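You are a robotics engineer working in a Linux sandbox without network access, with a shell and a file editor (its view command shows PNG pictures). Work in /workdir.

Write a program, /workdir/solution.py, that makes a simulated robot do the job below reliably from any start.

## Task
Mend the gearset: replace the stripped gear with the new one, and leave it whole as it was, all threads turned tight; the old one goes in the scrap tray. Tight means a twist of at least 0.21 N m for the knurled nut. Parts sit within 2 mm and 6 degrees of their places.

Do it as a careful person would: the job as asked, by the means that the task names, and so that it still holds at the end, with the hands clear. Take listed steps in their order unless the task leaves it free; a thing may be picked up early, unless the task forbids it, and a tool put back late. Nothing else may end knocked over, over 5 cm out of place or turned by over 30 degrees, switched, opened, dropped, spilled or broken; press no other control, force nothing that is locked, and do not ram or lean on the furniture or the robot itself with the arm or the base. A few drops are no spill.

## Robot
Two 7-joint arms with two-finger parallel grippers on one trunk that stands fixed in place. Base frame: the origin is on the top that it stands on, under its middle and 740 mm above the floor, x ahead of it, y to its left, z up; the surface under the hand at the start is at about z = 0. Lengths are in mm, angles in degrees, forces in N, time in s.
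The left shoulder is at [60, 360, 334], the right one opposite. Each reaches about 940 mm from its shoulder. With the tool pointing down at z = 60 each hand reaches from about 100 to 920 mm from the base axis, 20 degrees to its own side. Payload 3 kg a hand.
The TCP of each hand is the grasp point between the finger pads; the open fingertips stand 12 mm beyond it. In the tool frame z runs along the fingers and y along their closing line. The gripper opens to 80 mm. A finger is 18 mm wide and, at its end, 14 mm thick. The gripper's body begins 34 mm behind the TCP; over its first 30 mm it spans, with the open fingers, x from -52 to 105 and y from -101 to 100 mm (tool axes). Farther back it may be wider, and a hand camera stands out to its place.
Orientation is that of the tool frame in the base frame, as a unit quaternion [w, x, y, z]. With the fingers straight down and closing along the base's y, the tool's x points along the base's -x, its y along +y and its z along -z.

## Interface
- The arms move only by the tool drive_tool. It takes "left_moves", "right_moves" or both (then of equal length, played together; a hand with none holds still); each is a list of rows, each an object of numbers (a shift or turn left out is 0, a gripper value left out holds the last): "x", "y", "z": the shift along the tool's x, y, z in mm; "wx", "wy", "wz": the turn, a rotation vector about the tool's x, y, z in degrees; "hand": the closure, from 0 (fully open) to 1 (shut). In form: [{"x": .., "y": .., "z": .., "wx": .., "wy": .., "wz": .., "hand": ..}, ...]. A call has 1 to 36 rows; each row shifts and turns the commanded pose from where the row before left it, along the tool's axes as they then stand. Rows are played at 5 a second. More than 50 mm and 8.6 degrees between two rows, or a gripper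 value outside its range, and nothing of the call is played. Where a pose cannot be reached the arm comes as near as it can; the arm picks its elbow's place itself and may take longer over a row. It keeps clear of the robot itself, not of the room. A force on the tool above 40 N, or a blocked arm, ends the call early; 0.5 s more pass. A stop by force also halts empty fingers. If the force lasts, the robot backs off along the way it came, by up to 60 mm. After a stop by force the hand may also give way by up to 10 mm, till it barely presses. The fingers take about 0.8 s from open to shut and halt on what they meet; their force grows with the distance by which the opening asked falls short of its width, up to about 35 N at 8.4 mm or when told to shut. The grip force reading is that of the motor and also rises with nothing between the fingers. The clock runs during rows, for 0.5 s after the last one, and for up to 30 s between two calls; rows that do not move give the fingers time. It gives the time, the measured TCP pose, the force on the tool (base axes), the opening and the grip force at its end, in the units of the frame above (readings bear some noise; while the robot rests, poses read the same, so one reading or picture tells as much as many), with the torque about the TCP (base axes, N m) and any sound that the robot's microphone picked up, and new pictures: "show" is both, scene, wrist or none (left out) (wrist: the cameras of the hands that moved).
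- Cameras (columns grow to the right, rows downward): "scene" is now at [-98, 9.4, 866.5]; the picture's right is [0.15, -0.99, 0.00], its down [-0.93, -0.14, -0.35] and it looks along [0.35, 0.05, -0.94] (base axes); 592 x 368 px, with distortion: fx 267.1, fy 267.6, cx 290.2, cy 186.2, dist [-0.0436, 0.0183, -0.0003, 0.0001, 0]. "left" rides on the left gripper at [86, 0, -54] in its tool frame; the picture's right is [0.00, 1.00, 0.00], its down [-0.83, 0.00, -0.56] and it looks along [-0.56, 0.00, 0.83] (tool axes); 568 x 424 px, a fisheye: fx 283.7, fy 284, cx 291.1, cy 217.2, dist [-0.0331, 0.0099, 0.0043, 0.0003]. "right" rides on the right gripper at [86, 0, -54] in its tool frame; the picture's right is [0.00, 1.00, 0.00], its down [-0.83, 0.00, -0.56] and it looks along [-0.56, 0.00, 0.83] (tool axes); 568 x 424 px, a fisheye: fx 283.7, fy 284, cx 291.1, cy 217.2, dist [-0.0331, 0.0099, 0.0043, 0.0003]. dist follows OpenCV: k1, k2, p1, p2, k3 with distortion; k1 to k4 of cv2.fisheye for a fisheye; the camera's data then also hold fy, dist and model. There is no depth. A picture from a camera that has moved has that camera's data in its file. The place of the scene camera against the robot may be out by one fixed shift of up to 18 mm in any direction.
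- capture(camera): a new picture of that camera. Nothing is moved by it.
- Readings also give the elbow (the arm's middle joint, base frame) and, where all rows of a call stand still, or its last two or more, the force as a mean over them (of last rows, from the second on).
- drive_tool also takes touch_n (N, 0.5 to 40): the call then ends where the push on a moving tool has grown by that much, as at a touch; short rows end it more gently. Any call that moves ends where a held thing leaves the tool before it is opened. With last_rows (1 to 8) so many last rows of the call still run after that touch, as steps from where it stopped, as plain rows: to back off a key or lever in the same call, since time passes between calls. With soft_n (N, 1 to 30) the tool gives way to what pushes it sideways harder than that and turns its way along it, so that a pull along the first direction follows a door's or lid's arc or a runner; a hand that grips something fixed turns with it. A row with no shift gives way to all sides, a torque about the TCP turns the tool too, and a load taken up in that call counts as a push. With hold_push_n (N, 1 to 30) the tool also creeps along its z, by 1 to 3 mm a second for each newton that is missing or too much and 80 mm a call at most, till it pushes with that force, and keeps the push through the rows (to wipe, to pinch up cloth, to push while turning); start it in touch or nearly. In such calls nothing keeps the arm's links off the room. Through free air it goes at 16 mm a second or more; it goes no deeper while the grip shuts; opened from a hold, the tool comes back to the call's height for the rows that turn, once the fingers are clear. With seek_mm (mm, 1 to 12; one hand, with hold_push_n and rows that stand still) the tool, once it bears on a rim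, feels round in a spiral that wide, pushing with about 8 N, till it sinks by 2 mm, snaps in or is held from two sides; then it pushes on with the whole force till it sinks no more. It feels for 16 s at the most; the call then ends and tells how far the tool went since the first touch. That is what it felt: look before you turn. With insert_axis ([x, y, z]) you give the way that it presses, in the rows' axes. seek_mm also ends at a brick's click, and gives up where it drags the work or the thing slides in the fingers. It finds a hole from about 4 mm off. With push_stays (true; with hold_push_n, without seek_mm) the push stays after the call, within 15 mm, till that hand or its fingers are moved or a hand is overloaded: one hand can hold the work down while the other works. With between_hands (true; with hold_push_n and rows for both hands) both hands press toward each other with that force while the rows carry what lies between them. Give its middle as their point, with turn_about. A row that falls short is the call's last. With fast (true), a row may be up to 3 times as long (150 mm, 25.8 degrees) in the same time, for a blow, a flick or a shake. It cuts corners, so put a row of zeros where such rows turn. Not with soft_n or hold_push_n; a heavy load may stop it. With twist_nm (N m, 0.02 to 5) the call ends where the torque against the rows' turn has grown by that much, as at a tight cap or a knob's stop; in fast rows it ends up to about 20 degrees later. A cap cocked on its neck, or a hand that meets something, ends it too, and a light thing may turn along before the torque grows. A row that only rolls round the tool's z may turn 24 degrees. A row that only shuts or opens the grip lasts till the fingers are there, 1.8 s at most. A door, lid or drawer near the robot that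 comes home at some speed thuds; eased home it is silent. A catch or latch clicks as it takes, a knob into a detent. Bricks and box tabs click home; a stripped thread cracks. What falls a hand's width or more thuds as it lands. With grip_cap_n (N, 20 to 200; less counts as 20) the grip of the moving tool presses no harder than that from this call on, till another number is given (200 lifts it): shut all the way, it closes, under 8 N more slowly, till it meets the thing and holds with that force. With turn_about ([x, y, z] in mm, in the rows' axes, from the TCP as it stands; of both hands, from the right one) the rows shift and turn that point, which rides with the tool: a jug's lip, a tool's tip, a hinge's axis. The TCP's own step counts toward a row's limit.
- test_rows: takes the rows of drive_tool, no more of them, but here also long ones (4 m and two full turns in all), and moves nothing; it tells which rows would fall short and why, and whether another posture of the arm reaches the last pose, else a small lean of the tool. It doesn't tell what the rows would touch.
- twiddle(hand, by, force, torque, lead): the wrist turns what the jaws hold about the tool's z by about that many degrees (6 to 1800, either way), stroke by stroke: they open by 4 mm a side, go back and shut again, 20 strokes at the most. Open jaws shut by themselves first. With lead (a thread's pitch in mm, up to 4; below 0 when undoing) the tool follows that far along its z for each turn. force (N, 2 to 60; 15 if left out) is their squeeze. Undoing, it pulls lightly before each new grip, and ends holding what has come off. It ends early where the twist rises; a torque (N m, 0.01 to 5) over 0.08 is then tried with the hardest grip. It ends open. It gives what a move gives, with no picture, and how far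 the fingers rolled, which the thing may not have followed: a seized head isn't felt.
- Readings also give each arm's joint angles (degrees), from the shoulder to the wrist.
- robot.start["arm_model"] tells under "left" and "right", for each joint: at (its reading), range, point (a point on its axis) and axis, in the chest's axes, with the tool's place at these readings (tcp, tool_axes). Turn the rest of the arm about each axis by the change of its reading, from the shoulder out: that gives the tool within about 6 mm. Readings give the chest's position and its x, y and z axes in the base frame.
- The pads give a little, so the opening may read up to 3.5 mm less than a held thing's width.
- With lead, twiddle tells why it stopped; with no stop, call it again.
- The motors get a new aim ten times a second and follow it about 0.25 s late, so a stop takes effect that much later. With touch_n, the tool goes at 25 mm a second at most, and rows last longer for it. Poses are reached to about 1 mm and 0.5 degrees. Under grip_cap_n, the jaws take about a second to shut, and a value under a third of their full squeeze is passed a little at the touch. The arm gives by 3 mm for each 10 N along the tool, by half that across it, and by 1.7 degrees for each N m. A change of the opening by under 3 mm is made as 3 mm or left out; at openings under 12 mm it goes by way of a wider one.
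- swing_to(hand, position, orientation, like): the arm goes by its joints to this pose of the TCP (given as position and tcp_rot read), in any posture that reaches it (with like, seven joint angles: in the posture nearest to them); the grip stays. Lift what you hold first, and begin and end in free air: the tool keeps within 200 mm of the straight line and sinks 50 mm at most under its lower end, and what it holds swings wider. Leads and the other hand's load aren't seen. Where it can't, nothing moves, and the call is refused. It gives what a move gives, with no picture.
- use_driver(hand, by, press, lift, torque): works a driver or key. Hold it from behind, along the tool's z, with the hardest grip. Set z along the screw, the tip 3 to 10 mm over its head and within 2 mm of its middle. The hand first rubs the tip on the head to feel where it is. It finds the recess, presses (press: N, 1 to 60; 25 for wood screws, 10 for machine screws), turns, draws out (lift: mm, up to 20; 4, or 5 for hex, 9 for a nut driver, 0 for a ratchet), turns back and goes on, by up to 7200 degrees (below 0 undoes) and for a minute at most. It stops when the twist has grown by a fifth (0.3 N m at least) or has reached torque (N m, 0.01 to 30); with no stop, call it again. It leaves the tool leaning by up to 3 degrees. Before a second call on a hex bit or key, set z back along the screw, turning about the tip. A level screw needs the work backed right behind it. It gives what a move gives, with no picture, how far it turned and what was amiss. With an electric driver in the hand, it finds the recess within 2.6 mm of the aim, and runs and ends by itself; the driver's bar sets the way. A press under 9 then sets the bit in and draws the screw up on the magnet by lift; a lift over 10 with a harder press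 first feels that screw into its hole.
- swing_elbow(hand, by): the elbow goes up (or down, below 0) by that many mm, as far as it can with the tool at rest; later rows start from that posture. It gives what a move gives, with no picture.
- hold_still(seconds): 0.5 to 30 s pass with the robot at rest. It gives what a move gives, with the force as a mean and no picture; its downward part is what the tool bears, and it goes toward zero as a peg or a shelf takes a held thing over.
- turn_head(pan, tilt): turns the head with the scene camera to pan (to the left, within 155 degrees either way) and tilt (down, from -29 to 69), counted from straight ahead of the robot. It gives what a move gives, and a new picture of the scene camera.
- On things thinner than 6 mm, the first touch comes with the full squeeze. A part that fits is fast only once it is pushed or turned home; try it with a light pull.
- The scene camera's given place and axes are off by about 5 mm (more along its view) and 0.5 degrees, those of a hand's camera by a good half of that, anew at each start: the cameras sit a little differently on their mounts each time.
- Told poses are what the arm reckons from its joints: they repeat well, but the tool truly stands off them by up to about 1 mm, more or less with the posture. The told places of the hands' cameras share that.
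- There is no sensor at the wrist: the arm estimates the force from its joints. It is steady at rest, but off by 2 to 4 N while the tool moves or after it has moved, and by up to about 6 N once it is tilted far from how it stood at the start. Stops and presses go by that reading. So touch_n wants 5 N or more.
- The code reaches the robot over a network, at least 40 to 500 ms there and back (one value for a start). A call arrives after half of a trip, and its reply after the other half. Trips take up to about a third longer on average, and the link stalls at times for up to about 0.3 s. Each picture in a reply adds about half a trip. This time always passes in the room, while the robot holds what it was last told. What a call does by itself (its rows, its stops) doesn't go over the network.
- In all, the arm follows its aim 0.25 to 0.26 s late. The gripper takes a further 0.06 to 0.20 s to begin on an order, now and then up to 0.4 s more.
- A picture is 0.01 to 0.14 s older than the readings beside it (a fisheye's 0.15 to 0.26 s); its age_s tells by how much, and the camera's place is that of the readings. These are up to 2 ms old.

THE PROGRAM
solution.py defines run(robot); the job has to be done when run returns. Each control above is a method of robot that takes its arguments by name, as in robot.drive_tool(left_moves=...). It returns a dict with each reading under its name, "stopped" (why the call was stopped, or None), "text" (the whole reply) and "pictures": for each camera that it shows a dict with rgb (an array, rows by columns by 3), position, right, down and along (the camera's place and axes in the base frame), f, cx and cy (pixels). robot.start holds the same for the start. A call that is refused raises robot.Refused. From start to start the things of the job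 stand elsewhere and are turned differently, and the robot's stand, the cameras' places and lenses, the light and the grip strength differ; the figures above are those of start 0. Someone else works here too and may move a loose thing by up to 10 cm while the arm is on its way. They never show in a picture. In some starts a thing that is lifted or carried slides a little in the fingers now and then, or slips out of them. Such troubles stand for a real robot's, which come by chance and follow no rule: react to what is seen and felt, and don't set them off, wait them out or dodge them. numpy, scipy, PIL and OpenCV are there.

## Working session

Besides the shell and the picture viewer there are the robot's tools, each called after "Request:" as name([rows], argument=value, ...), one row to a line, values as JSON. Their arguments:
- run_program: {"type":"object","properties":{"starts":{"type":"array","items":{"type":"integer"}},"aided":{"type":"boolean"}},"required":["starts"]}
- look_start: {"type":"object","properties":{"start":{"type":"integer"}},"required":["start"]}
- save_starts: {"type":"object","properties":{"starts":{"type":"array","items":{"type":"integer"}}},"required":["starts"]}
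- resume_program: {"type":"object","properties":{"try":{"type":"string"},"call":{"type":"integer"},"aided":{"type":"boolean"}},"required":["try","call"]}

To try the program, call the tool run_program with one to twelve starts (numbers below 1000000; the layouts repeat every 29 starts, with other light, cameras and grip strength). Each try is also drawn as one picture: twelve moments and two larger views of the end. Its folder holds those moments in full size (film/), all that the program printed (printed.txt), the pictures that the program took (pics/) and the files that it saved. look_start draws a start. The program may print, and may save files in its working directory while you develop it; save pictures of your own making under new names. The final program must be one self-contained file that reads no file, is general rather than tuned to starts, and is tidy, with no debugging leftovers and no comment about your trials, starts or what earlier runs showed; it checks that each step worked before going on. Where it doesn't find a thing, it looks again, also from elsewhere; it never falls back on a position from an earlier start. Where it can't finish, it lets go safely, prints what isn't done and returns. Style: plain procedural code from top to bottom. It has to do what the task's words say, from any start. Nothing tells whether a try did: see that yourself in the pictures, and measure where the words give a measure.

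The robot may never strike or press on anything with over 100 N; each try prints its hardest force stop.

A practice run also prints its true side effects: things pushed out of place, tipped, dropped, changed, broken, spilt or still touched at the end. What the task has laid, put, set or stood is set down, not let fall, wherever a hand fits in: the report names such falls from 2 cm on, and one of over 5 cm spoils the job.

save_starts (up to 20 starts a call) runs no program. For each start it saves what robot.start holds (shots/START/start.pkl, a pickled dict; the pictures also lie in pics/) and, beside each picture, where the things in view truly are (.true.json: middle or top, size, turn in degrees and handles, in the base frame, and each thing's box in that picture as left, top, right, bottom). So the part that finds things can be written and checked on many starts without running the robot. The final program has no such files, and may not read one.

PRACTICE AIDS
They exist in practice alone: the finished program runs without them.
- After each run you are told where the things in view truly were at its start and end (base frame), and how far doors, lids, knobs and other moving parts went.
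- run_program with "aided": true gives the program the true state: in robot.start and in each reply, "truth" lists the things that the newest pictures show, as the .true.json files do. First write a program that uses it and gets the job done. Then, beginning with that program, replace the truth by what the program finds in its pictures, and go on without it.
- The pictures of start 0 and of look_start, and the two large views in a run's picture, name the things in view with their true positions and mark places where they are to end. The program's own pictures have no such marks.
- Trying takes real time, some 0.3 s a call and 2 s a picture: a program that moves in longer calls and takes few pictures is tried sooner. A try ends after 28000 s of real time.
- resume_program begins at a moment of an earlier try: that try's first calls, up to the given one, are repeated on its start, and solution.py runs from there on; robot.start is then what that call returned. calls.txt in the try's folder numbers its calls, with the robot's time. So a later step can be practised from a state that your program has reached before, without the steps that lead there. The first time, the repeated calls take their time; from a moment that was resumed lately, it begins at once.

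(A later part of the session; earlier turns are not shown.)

```bash
cd /workdir && ls && wc -l src/*.py && cat build.sh && cat src/80_job.py
```

```text
build.sh
dev
final.py
pics
runs
shots
solution.py
src
start0
  108 src/10_base.py
  116 src/20_shapes.py
  189 src/30_fit.py
  206 src/40_find.py
  231 src/50_plan.py
  165 src/60_move.py
  175 src/70_survey.py
  472 src/80_job.py
 1662 total
#!/bin/bash
cd /workdir; cat src/[1-8]*.py > final.py; if [ "$1" = final ]; then cp final.py solution.py; else cat final.py dev/tail.py > solution.py; fi; python -m pyflakes final.py 2>/dev/null; python -c "import ast;ast.parse(open('solution.py').read())"; wc -l final.py

# ---------------------------------------------------------------- taking and laying down

LEANS = (0, -10, -18, 10, 20, 30, 40)
PLAY = 18  # by how much the open fingers are wider than what they take


def by_an_arm(name, frame):
    """An upside-down retainer is gripped between the end of an arm and the far side of its hub."""
    return name == RETAINER and frame[2, 2] < 0


def span_of(name, frame):
    return 58.0 if by_an_arm(name, frame) else 2 * PARTS[name]["radius"]


def grasps(name, frame, leans):
    """The tool poses that take a part across its middle, and what speaks against each."""
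    part, goals, costs = PARTS[name], [], []
    axis = frame[:3, 2] * np.sign(frame[2, 2])
    over = axis if slant_of(frame) < 60 else np.array([0, 0, 1.0])
    turns = np.arange(30, 360, 60) if by_an_arm(name, frame) else np.arange(7.5 * (name == NEW), 360, 15)
    for turn in turns:
        across, centre = (frame @ spun(turn))[:3, 1], middle(name, frame)
        if abs(across[2]) > 0.55:
            continue
        if by_an_arm(name, frame):
            centre = centre + 15.5 * across * (1 if turn % 120 == 90 else -1)
        level = pose()
        level[:3, 1], level[:3, 2] = across, (across * across[2] - (0, 0, 1)) / np.sqrt(1 - across[2] ** 2)
        level[:3, 0] = np.cross(across, level[:3, 2])
        square = np.degrees(np.arctan2(-axis @ level[:3, 0], -axis @ level[:3, 2]))
        for lean in [square] * (abs(square) < 45) + [lean for lean in leans if abs(lean - square) > 4]:
            for up in (0, 2.5):
                place = centre + over * (part["grip"] - part["height"] / 2 + up)
                goals.append(pose(place) @ level @ pose(turn=(0, lean, 0)))
                costs.append(8 * up + 40 * abs(across[2]) + (lean != square) * (45 + 0.5 * abs(lean - square)))
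    return goals, costs


def lift_for(job, name):
    """How far over its place a part is clear of what is round it."""
    on_top = np.linalg.norm((job.poses[name] - job.poses[MOTOR])[:2, 3]) < 70
    return max(25, 148 - middle(name, job.poses[name])[2]) if on_top else 60


def approach(job, name, hands):
    """Bring an open hand down round a part, looking first; `hands` tells what speaks against each hand."""
    for _ in range(3):
        planned, lift, leans = job.poses[name], lift_for(job, name), () if is_on_peg(job, name) else LEANS
        maps, width = obstacles(job, name), span_of(name, planned) + PLAY
        goals, costs = grasps(name, planned, leans)
        ways = {hand: rank(job, hand, maps, goals, np.add(costs, hands[hand]), lift, hand_points(width))
                for hand in hands}
        for hand in sorted((hand for hand in hands if ways[hand]), key=lambda hand: ways[hand][0][0]):
            set_width(job, hand, width)
            goal = hover(job, hand, obstacles(job), ways[hand], lift)
            if goal is not None:
                break
        else:
            raise GiveUp(f"no hand gets at the {name}")
        observe(job, name, look(job, hand))
        shift = middle(name, job.poses[name]) - middle(name, planned)
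        if np.linalg.norm(shift) < 10 and planned[:3, 2] @ job.poses[name][:3, 2] > 0.9:
            goal = min(grasps(name, job.poses[name], leans)[0],
                       key=lambda other: askew(other, goal) + apart(other, pose(shift) @ goal))
            drive(job, hand, raised(goal, lift))
            drive(job, hand, raised(goal, 25), touch_n=15)
            if drive(job, hand, goal, 5, touch_n=10) or apart(job.aim[hand], goal) < 2.5:
                return hand
            rise(job, hand, goal[2, 3] + lift)
            lose(job, name, job.poses[name])
            raise Setback(f"the hand met something on its way down to the {name}")
    raise Setback(f"the {name} does not stay in its place")


def grip(job, hand, name, frame):
    """Shut the fingers; says whether they stand as wide as the part, and opens them again if not."""
    span = span_of(name, frame)
    set_width(job, hand, 0)
    if -(9 if name == OLD else 4.5) < width_of(job, hand) - span < 2.5:
        return True
    set_width(job, hand, span + PLAY)
    return False


def hold(job, hand, name, frame):
    """Count the part at this pose as held; the fingers have drawn it to their middle."""
    held = inverse(tool_of(job, hand)) @ frame
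    if not by_an_arm(name, frame):
        held[1, 3] -= middle(name, held)[1]
    job.poses.pop(name, None)
    job.held[hand] = name, held


def take(job, name, hands):
    """Pick a part up and lift it clear; gives the hand."""
    hand = approach(job, name, hands)
    height = job.aim[hand][2, 3] + lift_for(job, name)
    if not grip(job, hand, name, job.poses[name]):
        rise(job, hand, height)
        lose(job, name, job.poses[name])
        raise Setback(f"the fingers did not close on the {name}")
    hold(job, hand, name, job.poses[name])
    if not rise(job, hand, height):
        release(job, hand, height)
        raise Setback(f"the {name} did not come free")
    return hand


def release(job, hand, height):
    """Let go and draw the hand up to this height."""
    name, frame = job.held.pop(hand)
    job.poses[name] = tool_of(job, hand) @ frame
    set_width(job, hand, width_of(job, hand) + PLAY)
    rise(job, hand, height)


def measure_hold(job, hand, shot):
    """Measure how the part sits in the fingers, where it may have slid."""
    name, frame = job.held[hand]
    starts = [nudged(frame, (x, 0, z, 0, 0, 0)) for x, z in ((0, 0), (3, 0), (-3, 0), (0, 3), (0, -3), (0, 6))]
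    frames = [nudged(start, fit(SHAPES[name], [shot], lambda x, shot: shot.tool @ nudged(start, x),
                                (2, 1, 2, 1, 4, 3), (6, 4, 3, 2, 1.5, 1.5))) for start in starts]
    matches = [match_of(SHAPES[name], [shot], shot.tool @ frame) for frame in frames]
    if max(matches) > PART_MATCH:
        job.held[hand] = name, frames[np.argmax(matches)]
    return max(matches) > PART_MATCH


def held_solids(job, hand):
    name, frame = job.held[hand]
    return [moved_solid(tool_of(job, hand) @ frame, solid) for solid in SHAPES[name].solids]


def ways_down(job, hand, maps, places, costs, lift):
    """The ranked ways to lay the held part, as flat as can be, on one of these places."""
    name, frame = job.held[hand]
    goals, totals = [], []
    square = np.degrees(np.arctan(-frame[0, 2] / frame[2, 2]))
    for lean in [*LEANS, np.clip(-square, -18, 40)]:
        for yaw in range(0, 360, 15 if len(places) < 30 else 30):
            turn = downward((0, 0, 0), yaw, lean)
            lowest = np.vstack([carried(turn @ frame, SHAPES[name].edges[:, :3]), carried(turn, hand_points(0))])
            frames = np.tile(turn, (len(places), 1, 1))
            frames[:, :3, 3] = places - (*middle(name, turn @ frame)[:2], lowest[:, 2].min() - 0.1)
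            goals.append(frames)
            totals.append(costs + 2 * slant_of(turn @ frame) + 60 * (name in SIDED and (turn @ frame)[2, 2] < 0))
    return rank(job, hand, maps, np.vstack(goals), np.concatenate(totals), lift, hand_points(width_of(job, hand) + PLAY))


def set_down(job, hand, goal, lift, floor):
    """Lower the held part till it touches, let go and see how it lies."""
    name = job.held[hand][0]
    if not drive(job, hand, raised(goal, 14), 8, touch_n=10) or (
            not drive(job, hand, raised(goal, -5), 2, touch_n=6) and job.aim[hand][2, 3] > goal[2, 3] + 12):
        rise(job, hand, goal[2, 3] + lift)
        job.room[footprint(levelled(goal), 50, 50)] += 30
        raise Setback(f"something is in the way under the {name}")
    release(job, hand, goal[2, 3] + lift)
    job.poses[name] = laid_flat(name, job.poses[name], floor)
    observe(job, name, look(job, hand))


def lay_on_bench(job, hand, next_hand):
    """Lay the held part on a free place close by, from where `next_hand` can take it."""
    maps, grid = obstacles(job), GRID[::8, ::8]
    gap = heights_at(CELL * ndimage.distance_transform_edt(maps.snug == 0), grid)
    room = heights_at(CELL * ndimage.distance_transform_edt(maps.snug < 40), grid)
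    free = (gap > extent_of(SHAPES[job.held[hand][0]]) + 32) & (grid[..., 0] > 110)
    places = np.column_stack([grid[free], np.zeros(free.sum())])
    costs = 0.1 * np.linalg.norm(places[:, :2] - job.aim[hand][:2, 3], axis=1) + 0.3 * (110 - room[free]).clip(0)
    costs += 0.1 * np.linalg.norm(places - job.poses[MOTOR][:3, 3], axis=1)
    for user in {hand, next_hand}:
        costs += 0.4 * (np.abs(np.linalg.norm(places[:, :2] - job.arms[user].point[0, :2], axis=1) - 500) - 150).clip(0)
    best = np.argsort(costs)[:150]
    goal = hover(job, hand, maps, ways_down(job, hand, maps, places[best], costs[best], 60), 60)
    if goal is None:
        raise GiveUp("there is no free place on the bench")
    set_down(job, hand, goal, 60, 0)


def turn_over(job, giver):
    """Pass a part that is held upside-down to the other hand, which takes it from the far side."""
    taker, maps = other_hand(giver), obstacles(job)
    name, frame = job.held[giver]
    toward = 90 if giver == "left" else -90
    places = [pose((x, y, z), (0, 0, heading)) @ pose(turn=(toward, 0, 0)) @ spun(turn)
              for x in (220, 280, 340) for y in (-60, 0, 60) for z in (220, 280, 340, 400)
              for heading in (-25, 0, 25) for turn in range(0, 360, 45)]
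    offers = rank(job, giver, maps, places, [0.1 * place[2, 3] for place in places], 0, skin_of(job, giver))
    crosswise = [frame @ downward((0, 0, PARTS[name]["grip"] + 1), yaw_of(inverse(frame)) + turn) for turn in (90, -90)]
    goals = [offer @ grasp for _, offer, _ in offers for grasp in crosswise]
    ways = rank(job, taker, maps, goals, np.repeat([cost for cost, _, _ in offers], 2), 0, hand_points(60))
    rest(job, taker)
    for _, goal, joints in ways[:12:3]:
        _, offer, offer_joints = offers[np.argmin([apart(other, goal) + askew(other, goal) for other in goals]) // 2]
        back = goal @ pose((0, 0, -90))
        set_width(job, taker, 2 * PARTS[name]["radius"] + PLAY)
        if travel(job, giver, maps, offer_joints, offer) and travel(
                job, taker, maps, solve(job.arms[taker], back[None], joints[None])[0][0], back):
            break
    else:
        raise GiveUp(f"the hands cannot meet to turn the {name} over")
    measure_hold(job, giver, look(job, giver))
    part = tool_of(job, giver) @ job.held[giver][1]
    goal = part @ inverse(offer @ frame) @ goal
    drive(job, taker, goal @ pose((0, 0, -30)))
    drive(job, taker, goal, 4, touch_n=8)
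    passed = apart(job.aim[taker], goal) < 5 and grip(job, taker, name, pose())
    if passed:
        del job.held[giver]
        job.held[taker] = name, inverse(tool_of(job, taker)) @ part
        set_width(job, giver, width_of(job, giver) + PLAY)
    free = giver if passed else taker
    drive(job, free, job.aim[free] @ pose((0, 0, -90)))
    rest(job, free)


# ---------------------------------------------------------------- the scrap tray

def in_tray(job, name):
    if TRAY not in job.poses:
        return False
    x, y, z = middle(name, inverse(job.poses[TRAY]) @ job.poses[name])
    return abs(x) < 44 and abs(y) < 29 and z < 20


def lay_in_tray(job, hand):
    """Lay the held gear in the tray; says False if this hand cannot get there."""
    maps, planned = obstacles(job), job.poses[TRAY]
    offsets = np.array([(x, y, 0) for x in (-15, 0, 15) for y in (-8, 0, 8)])
    places = carried(levelled(planned), offsets) + (0, 0, TRAY_FLOOR)
    ways = ways_down(job, hand, maps, places, 0.3 * np.abs(offsets).sum(1), 100)
    goal = hover(job, hand, maps, [way for way in ways if way[0] < 110], 100)
    if goal is None:
        return False
    match, frame = best_fit(SHAPES[TRAY], [look(job, hand)], [planned], (3, 3, 1, 0.1, 0.1, 2),
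                            solids_of(job, TRAY) + held_solids(job, hand))
    if match < TRAY_MATCH:
        lose(job, TRAY, planned)
        job.room[footprint(planned, 150, 140)] += 1
        return False
    job.poses[TRAY] = frame
    goal = pose((*(frame - planned)[:2, 3], 0)) @ goal
    drive(job, hand, raised(goal, 50))
    set_down(job, hand, goal, 100, TRAY_FLOOR)
    return True


def scrap(job, name):
    """One move of the stripped gear toward the tray."""
    if TRAY not in job.poses:
        search(job, TRAY)
    spans = {hand: np.linalg.norm(job.arms[hand].point[0, :2] - job.poses[TRAY][:2, 3]) for hand in HANDS}
    better = min(HANDS, key=lambda hand: abs(spans[hand] - 500))
    hand = take(job, name, {hand: 0.3 * max(0, 320 - spans[hand]) + 15 * (hand != job.worker) for hand in HANDS})
    if not lay_in_tray(job, hand):
        lay_on_bench(job, hand, better)


# ---------------------------------------------------------------- the nut

def roll(job, by, lead, step=20, **options):
    """Turn the working hand clockwise, as seen from above, and let it sink by `lead` for each turn."""
    count, sink = int(abs(by) / step) + 1, lead * by / 360
    goal = job.aim[job.worker] @ pose((0, 0, sink), (0, 0, by))
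    return play(job, job.worker, [{"wz": by / count, "z": sink / count}] * count, goal, **options)


def free_roll(job, sense):
    """How far the working hand may turn, up to half a turn, clockwise (sense 1) or against it (-1)."""
    hand, turns = job.worker, sense * np.arange(10, 191, 10)
    wrist = joints_of(job, hand)[6] + roll_sense(job.arms[hand]) * turns
    low, high = job.arms[hand].limits[6]
    tools = np.array([job.aim[hand] @ spun(turn) for turn in turns])
    free = (clearance(job.room, tools, hand_points(60)) > 0) & (wrist > low + 15) & (wrist < high - 15)
    return sense * 10.0 * min(18, np.cumprod(free).sum())


def regrip_nut(job, sense):
    """Open, wind the hand back from a stroke in this sense, and shut it round the nut again."""
    hand = job.worker
    set_width(job, hand, 44)
    roll(job, free_roll(job, -sense), 0)
    drive(job, hand, downward((*job.poses[MOTOR][:2, 3], job.aim[hand][2, 3]), yaw_of(job.aim[hand]) + 180))
    if not grip(job, hand, NUT, pose()):
        rise(job, hand, 165)
        lose(job, NUT, job.poses[MOTOR])
        raise Setback("the fingers did not close on the nut")


def nut_is_loose(job):
    """Pull lightly at the nut; a loose one stays lifted."""
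    hand = job.worker
    start, height = job.aim[hand], tool_of(job, hand)[2, 3]
    drive(job, hand, raised(start, 4), 1)
    if tool_of(job, hand)[2, 3] > height + 2.5:
        return True
    drive(job, hand, start, 1)
    return False


def undo_nut(job):
    """Turn the nut off its thread, stroke by stroke, and lift it clear."""
    hand = approach(job, NUT, {job.worker: 0})
    held = inverse(tool_of(job, hand)) @ job.poses[NUT]
    job.tight = False
    for _ in range(24):
        regrip_nut(job, -1)
        roll(job, free_roll(job, -1), PITCH)
        if nut_is_loose(job):
            hold(job, hand, NUT, tool_of(job, hand) @ held)
            rise(job, hand, 155)
            return hand
    set_width(job, hand, 44)
    rise(job, hand, 165)
    raise Setback("the nut does not come off")


def tighten_nut(job):
    """Turn the nut, which the hand stands round, down its thread till it is tight."""
    hand = job.worker
    for stroke in range(4):
        regrip_nut(job, 1)
        roll(job, free_roll(job, 1), PITCH, 10)
    print("loose", nut_is_loose(job))
    for _ in range(8):
        job.now = job.robot.twiddle(hand=hand, by=1800, lead=PITCH, force=30, torque=TORQUE)
        job.aim[hand] = tool_of(job, hand)
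        if job.now["stopped"]:
            print("twiddle", job.now["stopped"])
            break
        drive(job, hand, downward((*job.poses[MOTOR][:2, 3], job.aim[hand][2, 3]), yaw_of(job.aim[hand]) + 180))
    set_width(job, hand, 50)
    rise(job, hand, 158)
    observe(job, NUT, look(job, hand))
    job.tight = is_seated(job, NUT)


# ---------------------------------------------------------------- taking apart and building up

def either_hand(job):
    return {job.worker: 0, other_hand(job.worker): 45}


def take_off(job, name):
    hand = undo_nut(job) if name == NUT and is_on_peg(job, NUT) else take(job, name, either_hand(job))
    lay_on_bench(job, hand, job.worker)


def is_off(job, name):
    x, y, z = middle(name, inverse(job.poses[MOTOR]) @ job.poses[name])
    return z < 40 or np.hypot(x, y) > 80


def seat_turns(job, name):
    """The turns about its axis with which the part fits its seat."""
    return np.arange(0, 360, PARTS[name]["turn"] or 15) + (job.phase if name == NEW else 0)


def aim_at_seat(job, hand):
    """Look at the held part and its seat; gives the tool pose, near the present one, that seats it."""
    shot = look(job, hand)
    measure_hold(job, hand, shot)
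    name, frame = job.held[hand]
    register(job, shot, held_solids(job, hand))
    seat = pose(seat_of(job, name)[:3, 3], (0, 0, yaw_of(job.poses[MOTOR])))
    if name == NEW:
        job.phase = tooth_phase(job, shot, held_solids(job, hand))
    turns = seat_turns(job, name) if PARTS[name]["turn"] else [yaw_of(inverse(seat) @ shot.tool @ frame)]
    return min((seat @ spun(turn) @ inverse(frame) for turn in turns), key=lambda goal: askew(shot.tool, goal))


def push(job, hand, rows, **options):
    """Press the held part straight down while the rows are played."""
    down = (-job.aim[hand][2, :3]).tolist()
    if "seek_mm" in options:
        options["insert_axis"] = down
    reply = job.robot.drive_tool(**{hand + "_moves": rows}, hold_push_n=10, **options)
    job.aim[hand] = tool_of(SimpleNamespace(now=reply), hand)
    note(job, reply)


def slide_home(job, hand, goal):
    """Lower the held part onto its peg, feeling for the bore and the turn; says whether it got down to the goal."""
    name = job.held[hand][0]
    drive(job, hand, raised(goal, -1), 2, touch_n=8)
    for _ in range(2):
        if tool_of(job, hand)[2, 3] > goal[2, 3] + 1.5:
            push(job, hand, [{"x": 0}] * 3, seek_mm=3)
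        if tool_of(job, hand)[2, 3] > goal[2, 3] + 1.5 and PARTS[name]["turn"]:
            push(job, hand, [{"wz": 0.8 * sense} for sense in [1] * 6 + [-1] * 12 + [1] * 6])
    print("insert", name, round(tool_of(job, hand)[2, 3] - goal[2, 3], 1))
    return tool_of(job, hand)[2, 3] < goal[2, 3] + 2.5


def insert(job, hand):
    """Put the held part on its shaft or pin; says False if the hand still has it."""
    name, frame = job.held[hand]
    part, maps = PARTS[name], obstacles(job)
    lift, stop = 142 - part["seat"], THREAD if name == NUT else 0
    goals = [seat_of(job, name) @ spun(turn) @ inverse(frame) for turn in seat_turns(job, name)]
    ways = rank(job, hand, maps, goals, np.zeros(len(goals)), lift, hand_points(width_of(job, hand) + PLAY) - (0, 0, 2))
    if hover(job, hand, maps, ways, lift) is None:
        return False
    goal = aim_at_seat(job, hand)
    drive(job, hand, raised(goal, lift))
    drive(job, hand, raised(goal, part["peg"] - part["seat"] + 4), 8, touch_n=10)
    if not slide_home(job, hand, raised(goal, stop)):
        rise(job, hand, goal[2, 3] + lift)
        return False
    if name == NUT:
        job.poses[NUT] = tool_of(job, hand) @ job.held.pop(hand)[1]
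        tighten_nut(job)
    else:
        release(job, hand, goal[2, 3] + lift)
        observe(job, name, look(job, hand))
    return True


def put_on(job, name):
    """One move of a part toward its seat."""
    if name == NUT and is_on_peg(job, NUT) and job.poses[NUT][2, 2] > 0:
        approach(job, NUT, {job.worker: 0})
        tighten_nut(job)
        return
    hand = take(job, name, either_hand(job))
    facing = -job.held[hand][1][2, 2] if name in SIDED else abs(job.held[hand][1][2, 2])
    if facing < -0.7:
        turn_over(job, hand)
    elif hand != job.worker or facing < 0.99 or not insert(job, hand):
        lay_on_bench(job, hand, job.worker)


def is_home(job, name):
    return is_seated(job, name) and (name != NUT or job.tight)


def bring(job, name, arrived, move):
    """Repeat a move of a part, looking for it where need be, till it has arrived."""
    for _ in range(14):
        try:
            for hand in list(job.held):
                lay_on_bench(job, hand, job.worker)
            if name not in job.poses:
                search(job, name)
            if arrived(job, name):
                return
            move(job, name)
        except Setback as trouble:
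            print("Setback:", trouble)
    raise GiveUp(f"the {name} could not be brought to its place")


def mend(job):
    explore(job)
    for name in (NUT, SLEEVE, RETAINER):
        bring(job, name, is_off, take_off)
    bring(job, OLD, in_tray, scrap)
    for name in (NEW, RETAINER, SLEEVE, NUT):
        bring(job, name, is_home, put_on)
    rest(job, job.worker)


def run(robot):
    job = prepare(robot)
    try:
        mend(job)
        print("The gearset is mended.")
    except GiveUp as trouble:
        print("Not done:", trouble)
```

```bash
cd /workdir && cat src/10_base.py src/20_shapes.py src/60_move.py
```

```text
"""Mend the gearset: take off nut, sleeve and retainer, change the stripped gear, build it up again.

Lengths are in mm and angles in degrees. A pose is a 4 x 4 matrix in the base frame.
`job` is a namespace with all that is known: the last readings, the poses of the things and
a map of heights. Things are found by their colour and measured by fitting their edges.
"""
from types import SimpleNamespace

import cv2
import numpy as np
from scipy import ndimage
from scipy.spatial.transform import Rotation

HANDS = ("left", "right")
NUT, SLEEVE, RETAINER, OLD, NEW = "nut", "sleeve", "retainer", "stripped gear", "new gear"
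TRAY, MOTOR = "tray", "motor"

# A part's frame lies in the middle of its lower face. radius: where it is gripped; grip: the
# TCP's height over that face; seat: the height of that face in the gearset; peg: the top of
# the shaft or pin that it goes on; turn: the angle by which its shape repeats.
PARTS = {
    NUT: dict(radius=16.5, height=12.5, grip=13.0, seat=110.6, peg=126, turn=0),
    SLEEVE: dict(radius=10.2, height=15.6, grip=13.5, seat=95.0, peg=126, turn=0),
    RETAINER: dict(radius=13.6, height=15.0, grip=17.0, seat=80.0, peg=126, turn=120),
    OLD: dict(radius=26.0, height=14.0, grip=13.5, seat=65.0, peg=88, turn=0),
    NEW: dict(radius=26.0, height=14.0, grip=13.5, seat=65.0, peg=88, turn=15),
}
SIDED = (NUT, RETAINER)  # these have a right way up
PINS = ((-36.0, 0.0), (18.0, -31.18), (18.0, 31.18))
PITCH, THREAD = 1.75, 10.5  # of the nut: its way for each turn, and its whole way on the thread
TRAY_FLOOR = 4.0
TORQUE = 0.35  # N m; the nut counts as tight from 0.21 on
BENCH = np.array([300.0, 0.0, 0.0])
REST = (470, 360, 0, 30)
SURVEYS = ([(290, 170, 0, 30), (470, 170, 0, 30), (530, 130, -170, 10)],
           [(380, 130, -90, 20), (330, 450, 0, 30), (560, 250, 0, 30)])
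GEARSET_MATCH, TRAY_MATCH, PART_MATCH, FOUND_MATCH = 0.2, 0.2, 0.2, 0.28


class GiveUp(Exception):
    """The job cannot be finished."""


class Setback(Exception):
    """A step went wrong; look again and repeat it."""


# ---------------------------------------------------------------- poses

def pose(position=(0, 0, 0), turn=(0, 0, 0)):
    """The pose with this position and this rotation vector."""
    result = np.eye(4)
    result[:3, :3] = cv2.Rodrigues(np.radians(np.asarray(turn, float)))[0]
    result[:3, 3] = position
    return result


def spun(angle):
    return pose(turn=(0, 0, angle))


def raised(frame, by):
    return pose((0, 0, by)) @ frame


def inverse(frame):
    return np.linalg.inv(frame)


def carried(frame, points):
    """Points of a frame (or of a stack of frames) in the frame above it."""
    return points @ np.swapaxes(frame[..., :3, :3], -1, -2) + frame[..., None, :3, 3]


def turn_of(matrix):
    return Rotation.from_matrix(matrix[..., :3, :3]).as_rotvec(degrees=True)


def tilt_of(frame):
    return np.degrees(np.arccos(np.clip(frame[2, 2], -1, 1)))


def yaw_of(frame):
    return np.degrees(np.arctan2(frame[1, 0], frame[0, 0]))


def apart(one, other):
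    return np.linalg.norm(one[:3, 3] - other[:3, 3])


def askew(one, other):
    return np.linalg.norm(turn_of(inverse(one) @ other))


def nudged(frame, step):
    """The frame shifted by step[:3] and turned about its origin by step[3:], in base axes."""
    result = pose(turn=step[3:]) @ frame
    result[:3, 3] = frame[:3, 3] + step[:3]
    return result


def downward(position, yaw, lean=0):
    """A tool pose with the fingers down. At yaw 0 the camera is on the robot's side; lean raises it."""
    return pose(position, (0, 0, yaw)) @ pose(turn=(0, 180 + lean, 0))


MOUNT = pose((86, 0, -54), (0, -34.2, 0)) @ spun(90)


# ---------------------------------------------------------------- shapes
# A shape has edges (rows of point and tangent), drums whose outline depends on the view,
# convex solids that hide things (rows of planes), patches (points of a known colour) and
# a halo (a colour that is not to be seen round it).

def ring(radius, z, count, x=0.0, y=0.0):
    angle = (np.arange(count) + 0.5) * 2 * np.pi / count
    cos, sin = np.cos(angle), np.sin(angle)
    return np.column_stack([x + radius * cos, y + radius * sin, z + 0 * cos, -sin, cos, 0 * cos])


def line(start, end, count):
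    start, run = np.array(start, float), np.subtract(end, start)
    along = (np.arange(count)[:, None] + 0.5) / count
    return np.hstack([start + along * run, np.tile(run / np.linalg.norm(run), (count, 1))])


def outline(half_x, half_y, z, count, short=0):
    """The sides of a rectangle, each stopping short of the corners."""
    x, y = half_x - short, half_y - short
    return np.vstack([line((-x, s * half_y, z), (x, s * half_y, z), count) for s in (1, -1)]
                     + [line((s * half_x, -y, z), (s * half_x, y, z), count) for s in (1, -1)])


def drum(radius, low, high, x=0.0, y=0.0):
    normals = ring(1, 0, 16)[:, :3]
    sides = np.column_stack([normals, normals @ (x, y, 0) + 0.98 * radius - 0.2])
    return np.vstack([sides, (0, 0, 1, high - 0.3), (0, 0, -1, -low - 0.3)])


def block(low, high):
    return np.vstack([np.column_stack([np.eye(3), np.subtract(high, 0.3)]),
                      np.column_stack([-np.eye(3), -np.add(low, 0.3)])])


def moved_edges(frame, edges):
    return np.hstack([carried(frame, edges[:, :3]), edges[:, 3:] @ frame[:3, :3].T])


def moved_solid(frame, solid):
    normals = solid[:, :3] @ frame[:3, :3].T
    return np.column_stack([normals, solid[:, 3] + normals @ frame[:3, 3]])


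def shape(edges, solids, patches, drums=(), halo=None):
    return SimpleNamespace(edges=np.vstack(edges), solids=solids, drums=drums, halo=halo,
                           patches={colour: np.vstack(rows)[:, :3] for colour, rows in patches.items()})


def sleeve_shape():
    edges = [ring(r, z, n) for z in (0, 15.6) for r, n in ((10.2, 48), (6.2, 16))]
    faces = [ring(8.2, z, 16) for z in (0, 15.6)] + [ring(10.2, 7.8, 24)]
    return shape(edges, [drum(10.2, 0, 15.6)], {"red": faces}, [(10.2, 0, 15.6)], "red")


def nut_shape():
    edges = [ring(16.5, z, 48) for z in (2.6, 12.4)] + [ring(6.2, z, 24) for z in (0, 12.5)] + [ring(10, 0, 24)]
    faces = [ring(12, z, 16) for z in (2.6, 12.5)] + [ring(16.5, 7.5, 24)]
    return shape(edges, [drum(16.5, 2.6, 12.5), drum(10, 0, 4)], {"black": faces}, [(16.4, 2.6, 12.4)], "black")


def teeth(z):
    flanks = np.vstack([line((22.6, s * 1.3, z), (25.4, s * 0.95, z), 2) for s in (1, -1)])
    return np.vstack([moved_edges(spun(a), flanks) for a in range(0, 360, 15)])


def gear_shape(name):
    edges = [ring(r, z, 24) for z in (-0.2, 14.2) for r in (9.2 if name == NEW else 10.7, 6.4)]
    edges += [teeth(z) if name == NEW else ring(22.5, z, 48) for z in (0, 14)]
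    faces = [ring(r, z, 16) for z in (0, 14) for r in (14, 19)]
    if name == NEW:
        return shape(edges, [drum(25.5, 0, 14)], {"white": faces}, halo="white")
    return shape(edges, [drum(22, 0, 14)], {"wood": faces, "grey": [ring(8, z, 16) for z in (0, 14)]}, halo="grey")


def retainer_shape():
    arm = np.vstack([ring(8.5, 2.7, 24, 36), ring(4.8, 2.7, 12, 36), ring(8.5, 0, 24, 36)]
                    + [line((14, s * 5.9, z), (29, s * 5.9, z), 7) for s in (1, -1) for z in (0, 2.7)])
    arm = arm[(arm[:, 0] > 29.5) | (np.abs(arm[:, 1]) > 5.8)]
    face = np.vstack([part for z in (0, 2.7) for part in (line((15, 0, z), (29, 0, z), 5), ring(6.7, z, 6, 36))])
    turns = [spun(a) for a in (60, 180, 300)]
    edges = [moved_edges(t, arm) for t in turns] + [ring(13.6, 15, 40), ring(7.0, 15, 20), ring(7.0, 0, 20)]
    solids = [moved_solid(t, s) for t in turns for s in (block((0, -5.9, 0), (30, 5.9, 2.7)), drum(8.5, 0, 2.7, 36))]
    faces = [moved_edges(t, face) for t in turns] + [ring(10.3, z, 12) for z in (0, 15)] + [ring(13.6, 9, 12)]
    return shape(edges, solids + [drum(13.6, 0, 15)], {"brass": faces}, [(13.6, 3, 15)], "brass")


def motor_shape():
    """What stays of the gearset: plate, motor, carrier, shaft and pins."""
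    edges = [outline(59.7, 79.7, 5, 24), ring(59.5, 54, 64), ring(47.5, 63, 32), ring(5, 125.9, 24)]
    edges += [ring(5.7, 7.8, 12, x, y) for x in (47.5, -47.5) for y in (67.5, -67.5)]
    edges += [ring(3.8, 85.2, 16, x, y) for x, y in PINS]
    solids = [block((-59.7, -79.7, 0), (59.7, 79.7, 5)), drum(59.5, 12, 54), drum(47.5, 50, 63),
              drum(13, 60, 79), drum(6, 70, 121), drum(5, 70, 125.9)] + [drum(4, 60, 85.2, x, y) for x, y in PINS]
    patches = {"grey": [outline(54, 74, 5, 12)], "wood": [outline(66, 86, 0, 12)]}
    return shape(edges, solids, patches, [(6, 84, 120)])


def tray_shape():
    walls = [block((-65, y, 0), (65, y + 3, 28)) for y in (-50, 47)]
    walls += [block((x, -50, 0), (x + 3, 50, 28)) for x in (-65, 62)]
    patches = {"red": [outline(58, 43, 26, 8), outline(30, 20, 4, 3)], "wood": [outline(73, 58, 0, 8)]}
    return shape([outline(65, 50, 28, 16, 8), outline(64, 49, 0, 16, 8)], walls, patches)


def hand_solids(width):
    """The fingers and the gripper's body in the tool frame."""
    gap = width / 2
    finger = [block((-11, gap - 1, -8), (11, gap + 16, 14)), block((-13, gap + 5, -40), (13, gap + 29, -4))]
    return finger + [moved_solid(spun(180), s) for s in finger] + [block((-26, -105, -110), (26, 105, -32))]


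SHAPES = {NUT: nut_shape(), SLEEVE: sleeve_shape(), RETAINER: retainer_shape(),
          OLD: gear_shape(OLD), NEW: gear_shape(NEW), MOTOR: motor_shape(), TRAY: tray_shape()}


# ---------------------------------------------------------------- moving and looking

def other_hand(hand):
    return HANDS[1 - HANDS.index(hand)]


def joints_of(job, hand):
    return np.array(job.now[hand + "_joint angles"], float)


def width_of(job, hand):
    return job.now[hand + "_gripper_width"]


def tool_of(job, hand):
    frame, (w, x, y, z) = pose(job.now[hand + "_position"]), job.now[hand + "_tcp_rot"]
    frame[:3, :3] = Rotation.from_quat([x, y, z, w]).as_matrix()
    return frame


def skin_of(job, hand):
    """The hand's points, with those of a part that it holds."""
    points = hand_points(width_of(job, hand))
    if hand in job.held:
        name, frame = job.held[hand]
        points = np.vstack([points, carried(frame, SHAPES[name].edges[::6, :3])])
    return points


def lose(job, name, near):
    """Note that a thing has to be sought, and where to begin."""
    job.poses.pop(name, None)
    on_top = np.linalg.norm((near - job.poses[MOTOR])[:2, 3]) < 60
    job.hints[name] = np.array([*near[:2, 3], 60 * on_top])


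def note(job, reply):
    """Keep a reply's readings, and see that what a hand held is still in it."""
    job.now = reply
    for hand, (name, _) in list(job.held.items()):
        if width_of(job, hand) < 0.4 * PARTS[name]["radius"] or "held thing left" in (reply["stopped"] or ""):
            del job.held[hand]
            lose(job, name, tool_of(job, hand))
            job.aim[hand] = tool_of(job, hand)
            raise Setback(f"the {name} slipped from the fingers")
    return reply


def rows_between(start, goal, step):
    run, turn = goal[:3, 3] - start[:3, 3], turn_of(inverse(start) @ goal)
    count = int(np.clip(np.ceil(max(np.linalg.norm(run) / step, np.linalg.norm(turn) / 8)), 1, 36))
    shifts = [run / count @ (start @ pose(turn=turn * k / count))[:3, :3] for k in range(count)]
    return [dict(zip(("x", "y", "z", "wx", "wy", "wz"), map(float, (*shift, *turn / count)))) for shift in shifts]


def play(job, hand, rows, goal, **options):
    """Play rows that lead to the goal; says whether the tool got there without a stop."""
    reply = job.robot.drive_tool(**{hand + "_moves": rows}, **options)
    job.aim[hand] = goal
    note(job, reply)
    tool = tool_of(job, hand)
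    arrived = not reply["stopped"] and apart(tool, goal) < 7 and askew(tool, goal) < 4
    if not arrived:
        job.aim[hand] = tool
    return arrived


def drive(job, hand, goal, step=15, **options):
    """Move the tool in a straight line."""
    return play(job, hand, rows_between(job.aim[hand], goal, step), goal, **options)


def rise(job, hand, height):
    """Lift the tool straight up to this height."""
    goal = raised(job.aim[hand], max(0, height - job.aim[hand][2, 3]))
    return drive(job, hand, goal, 10)


def set_width(job, hand, width):
    return note(job, job.robot.drive_tool(**{hand + "_moves": [{"hand": float(np.clip(1 - width / 80, 0, 1))}]}))


def swing(job, hand, joints, goal):
    """Go by the joints to a pose; says whether the robot took the order and carried it out."""
    x, y, z, w = Rotation.from_matrix(goal[:3, :3]).as_quat().tolist()
    try:
        reply = job.robot.swing_to(hand=hand, position=goal[:3, 3].tolist(), orientation=[w, x, y, z], like=joints.tolist())
    except job.robot.Refused:
        return False
    job.aim[hand] = goal
    note(job, reply)
    if reply["stopped"]:
        job.aim[hand] = tool_of(job, hand)
        rise(job, hand, job.aim[hand][2, 3] + 30)
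        raise Setback(f"the {hand} arm was stopped on its way")
    return True


def travel(job, hand, maps, joints, goal):
    """Bring the tool to a pose in free air, round all that is known; says whether it got there."""
    arm = job.arms[hand]
    for attempt in range(3):
        for route in routes(job, hand, maps, joints, skin_of(job, hand))[attempt:attempt + 1]:
            frames = [*link_moves(arm, np.array(route))[:-1, 6] @ arm.tool, goal]
            if all(swing(job, hand, angles, frame) for angles, frame in zip(route, frames)):
                return True
    return False


def rest(job, hand):
    """Put an arm out of the other one's way."""
    if np.abs(joints_of(job, hand) - job.rest[hand]).max() > 15:
        travel(job, hand, obstacles(job), job.rest[hand], tool_at(job.arms[hand], job.rest[hand]))


def hover(job, hand, maps, ways, lift):
    """Go to `lift` over the best of the ranked goals that the robot can come down onto, and give that goal."""
    rest(job, other_hand(hand))
    tried = []
    for _, goal, joints in ways:
        if len(tried) < 8 and all(np.abs(joints - earlier).max() > 20 for earlier in tried):
            tried.append(joints)
            if travel(job, hand, maps, joints, raised(goal, lift)):
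                rows = rows_between(job.aim[hand], goal, 15)
                if "fall short" not in job.robot.test_rows(**{hand + "_moves": rows})["text"]:
                    return goal
    return None


def look(job, hand):
    """A picture of the hand's camera with the arm at rest."""
    reply = note(job, job.robot.drive_tool(**{hand + "_moves": [{"x": 0}]}, show="wrist"))
    shot = make_shot(reply["pictures"][hand], tool_of(job, hand), job.mounts[hand], width_of(job, hand))
    shot.hand = hand
    return shot


def remount(job, shots):
    """Place earlier pictures anew with the cameras' mounts as they are known now."""
    for shot in shots:
        shot.camera = shot.tool @ job.mounts[shot.hand]
    return shots


def look_at(job, hands, point, distance, earlier=()):
    """A picture of a point from about this far, and from another side than the earlier pictures."""
    maps, ways = obstacles(job), {}
    for hand in hands:
        goals, costs = [], []
        for yaw in range(0, 360, 30):
            for lean in (0, 15, 30):
                for far in (1, 1.25, 1.6):
                    turn = downward((0, 0, 0), yaw, lean)
                    goal = pose(point - (turn @ job.mounts[hand] @ pose((0, 0, far * distance)))[:3, 3]) @ turn
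                    alike = [goal[:2, 1] @ shot.tool[:2, 1] for shot in earlier]
                    goals.append(goal)
                    costs.append(0.4 * lean + 40 * (far - 1) + 60 * max([0.0] + alike) + 30 * (hand != job.worker))
        ways[hand] = rank(job, hand, maps, goals, costs, 0, hand_points(80) + (0, 0, 15))
    for hand in sorted((hand for hand in hands if ways[hand]), key=lambda hand: ways[hand][0][0]):
        set_width(job, hand, 80)
        if hover(job, hand, maps, ways[hand], 0) is not None:
            return look(job, hand)
    return None
```

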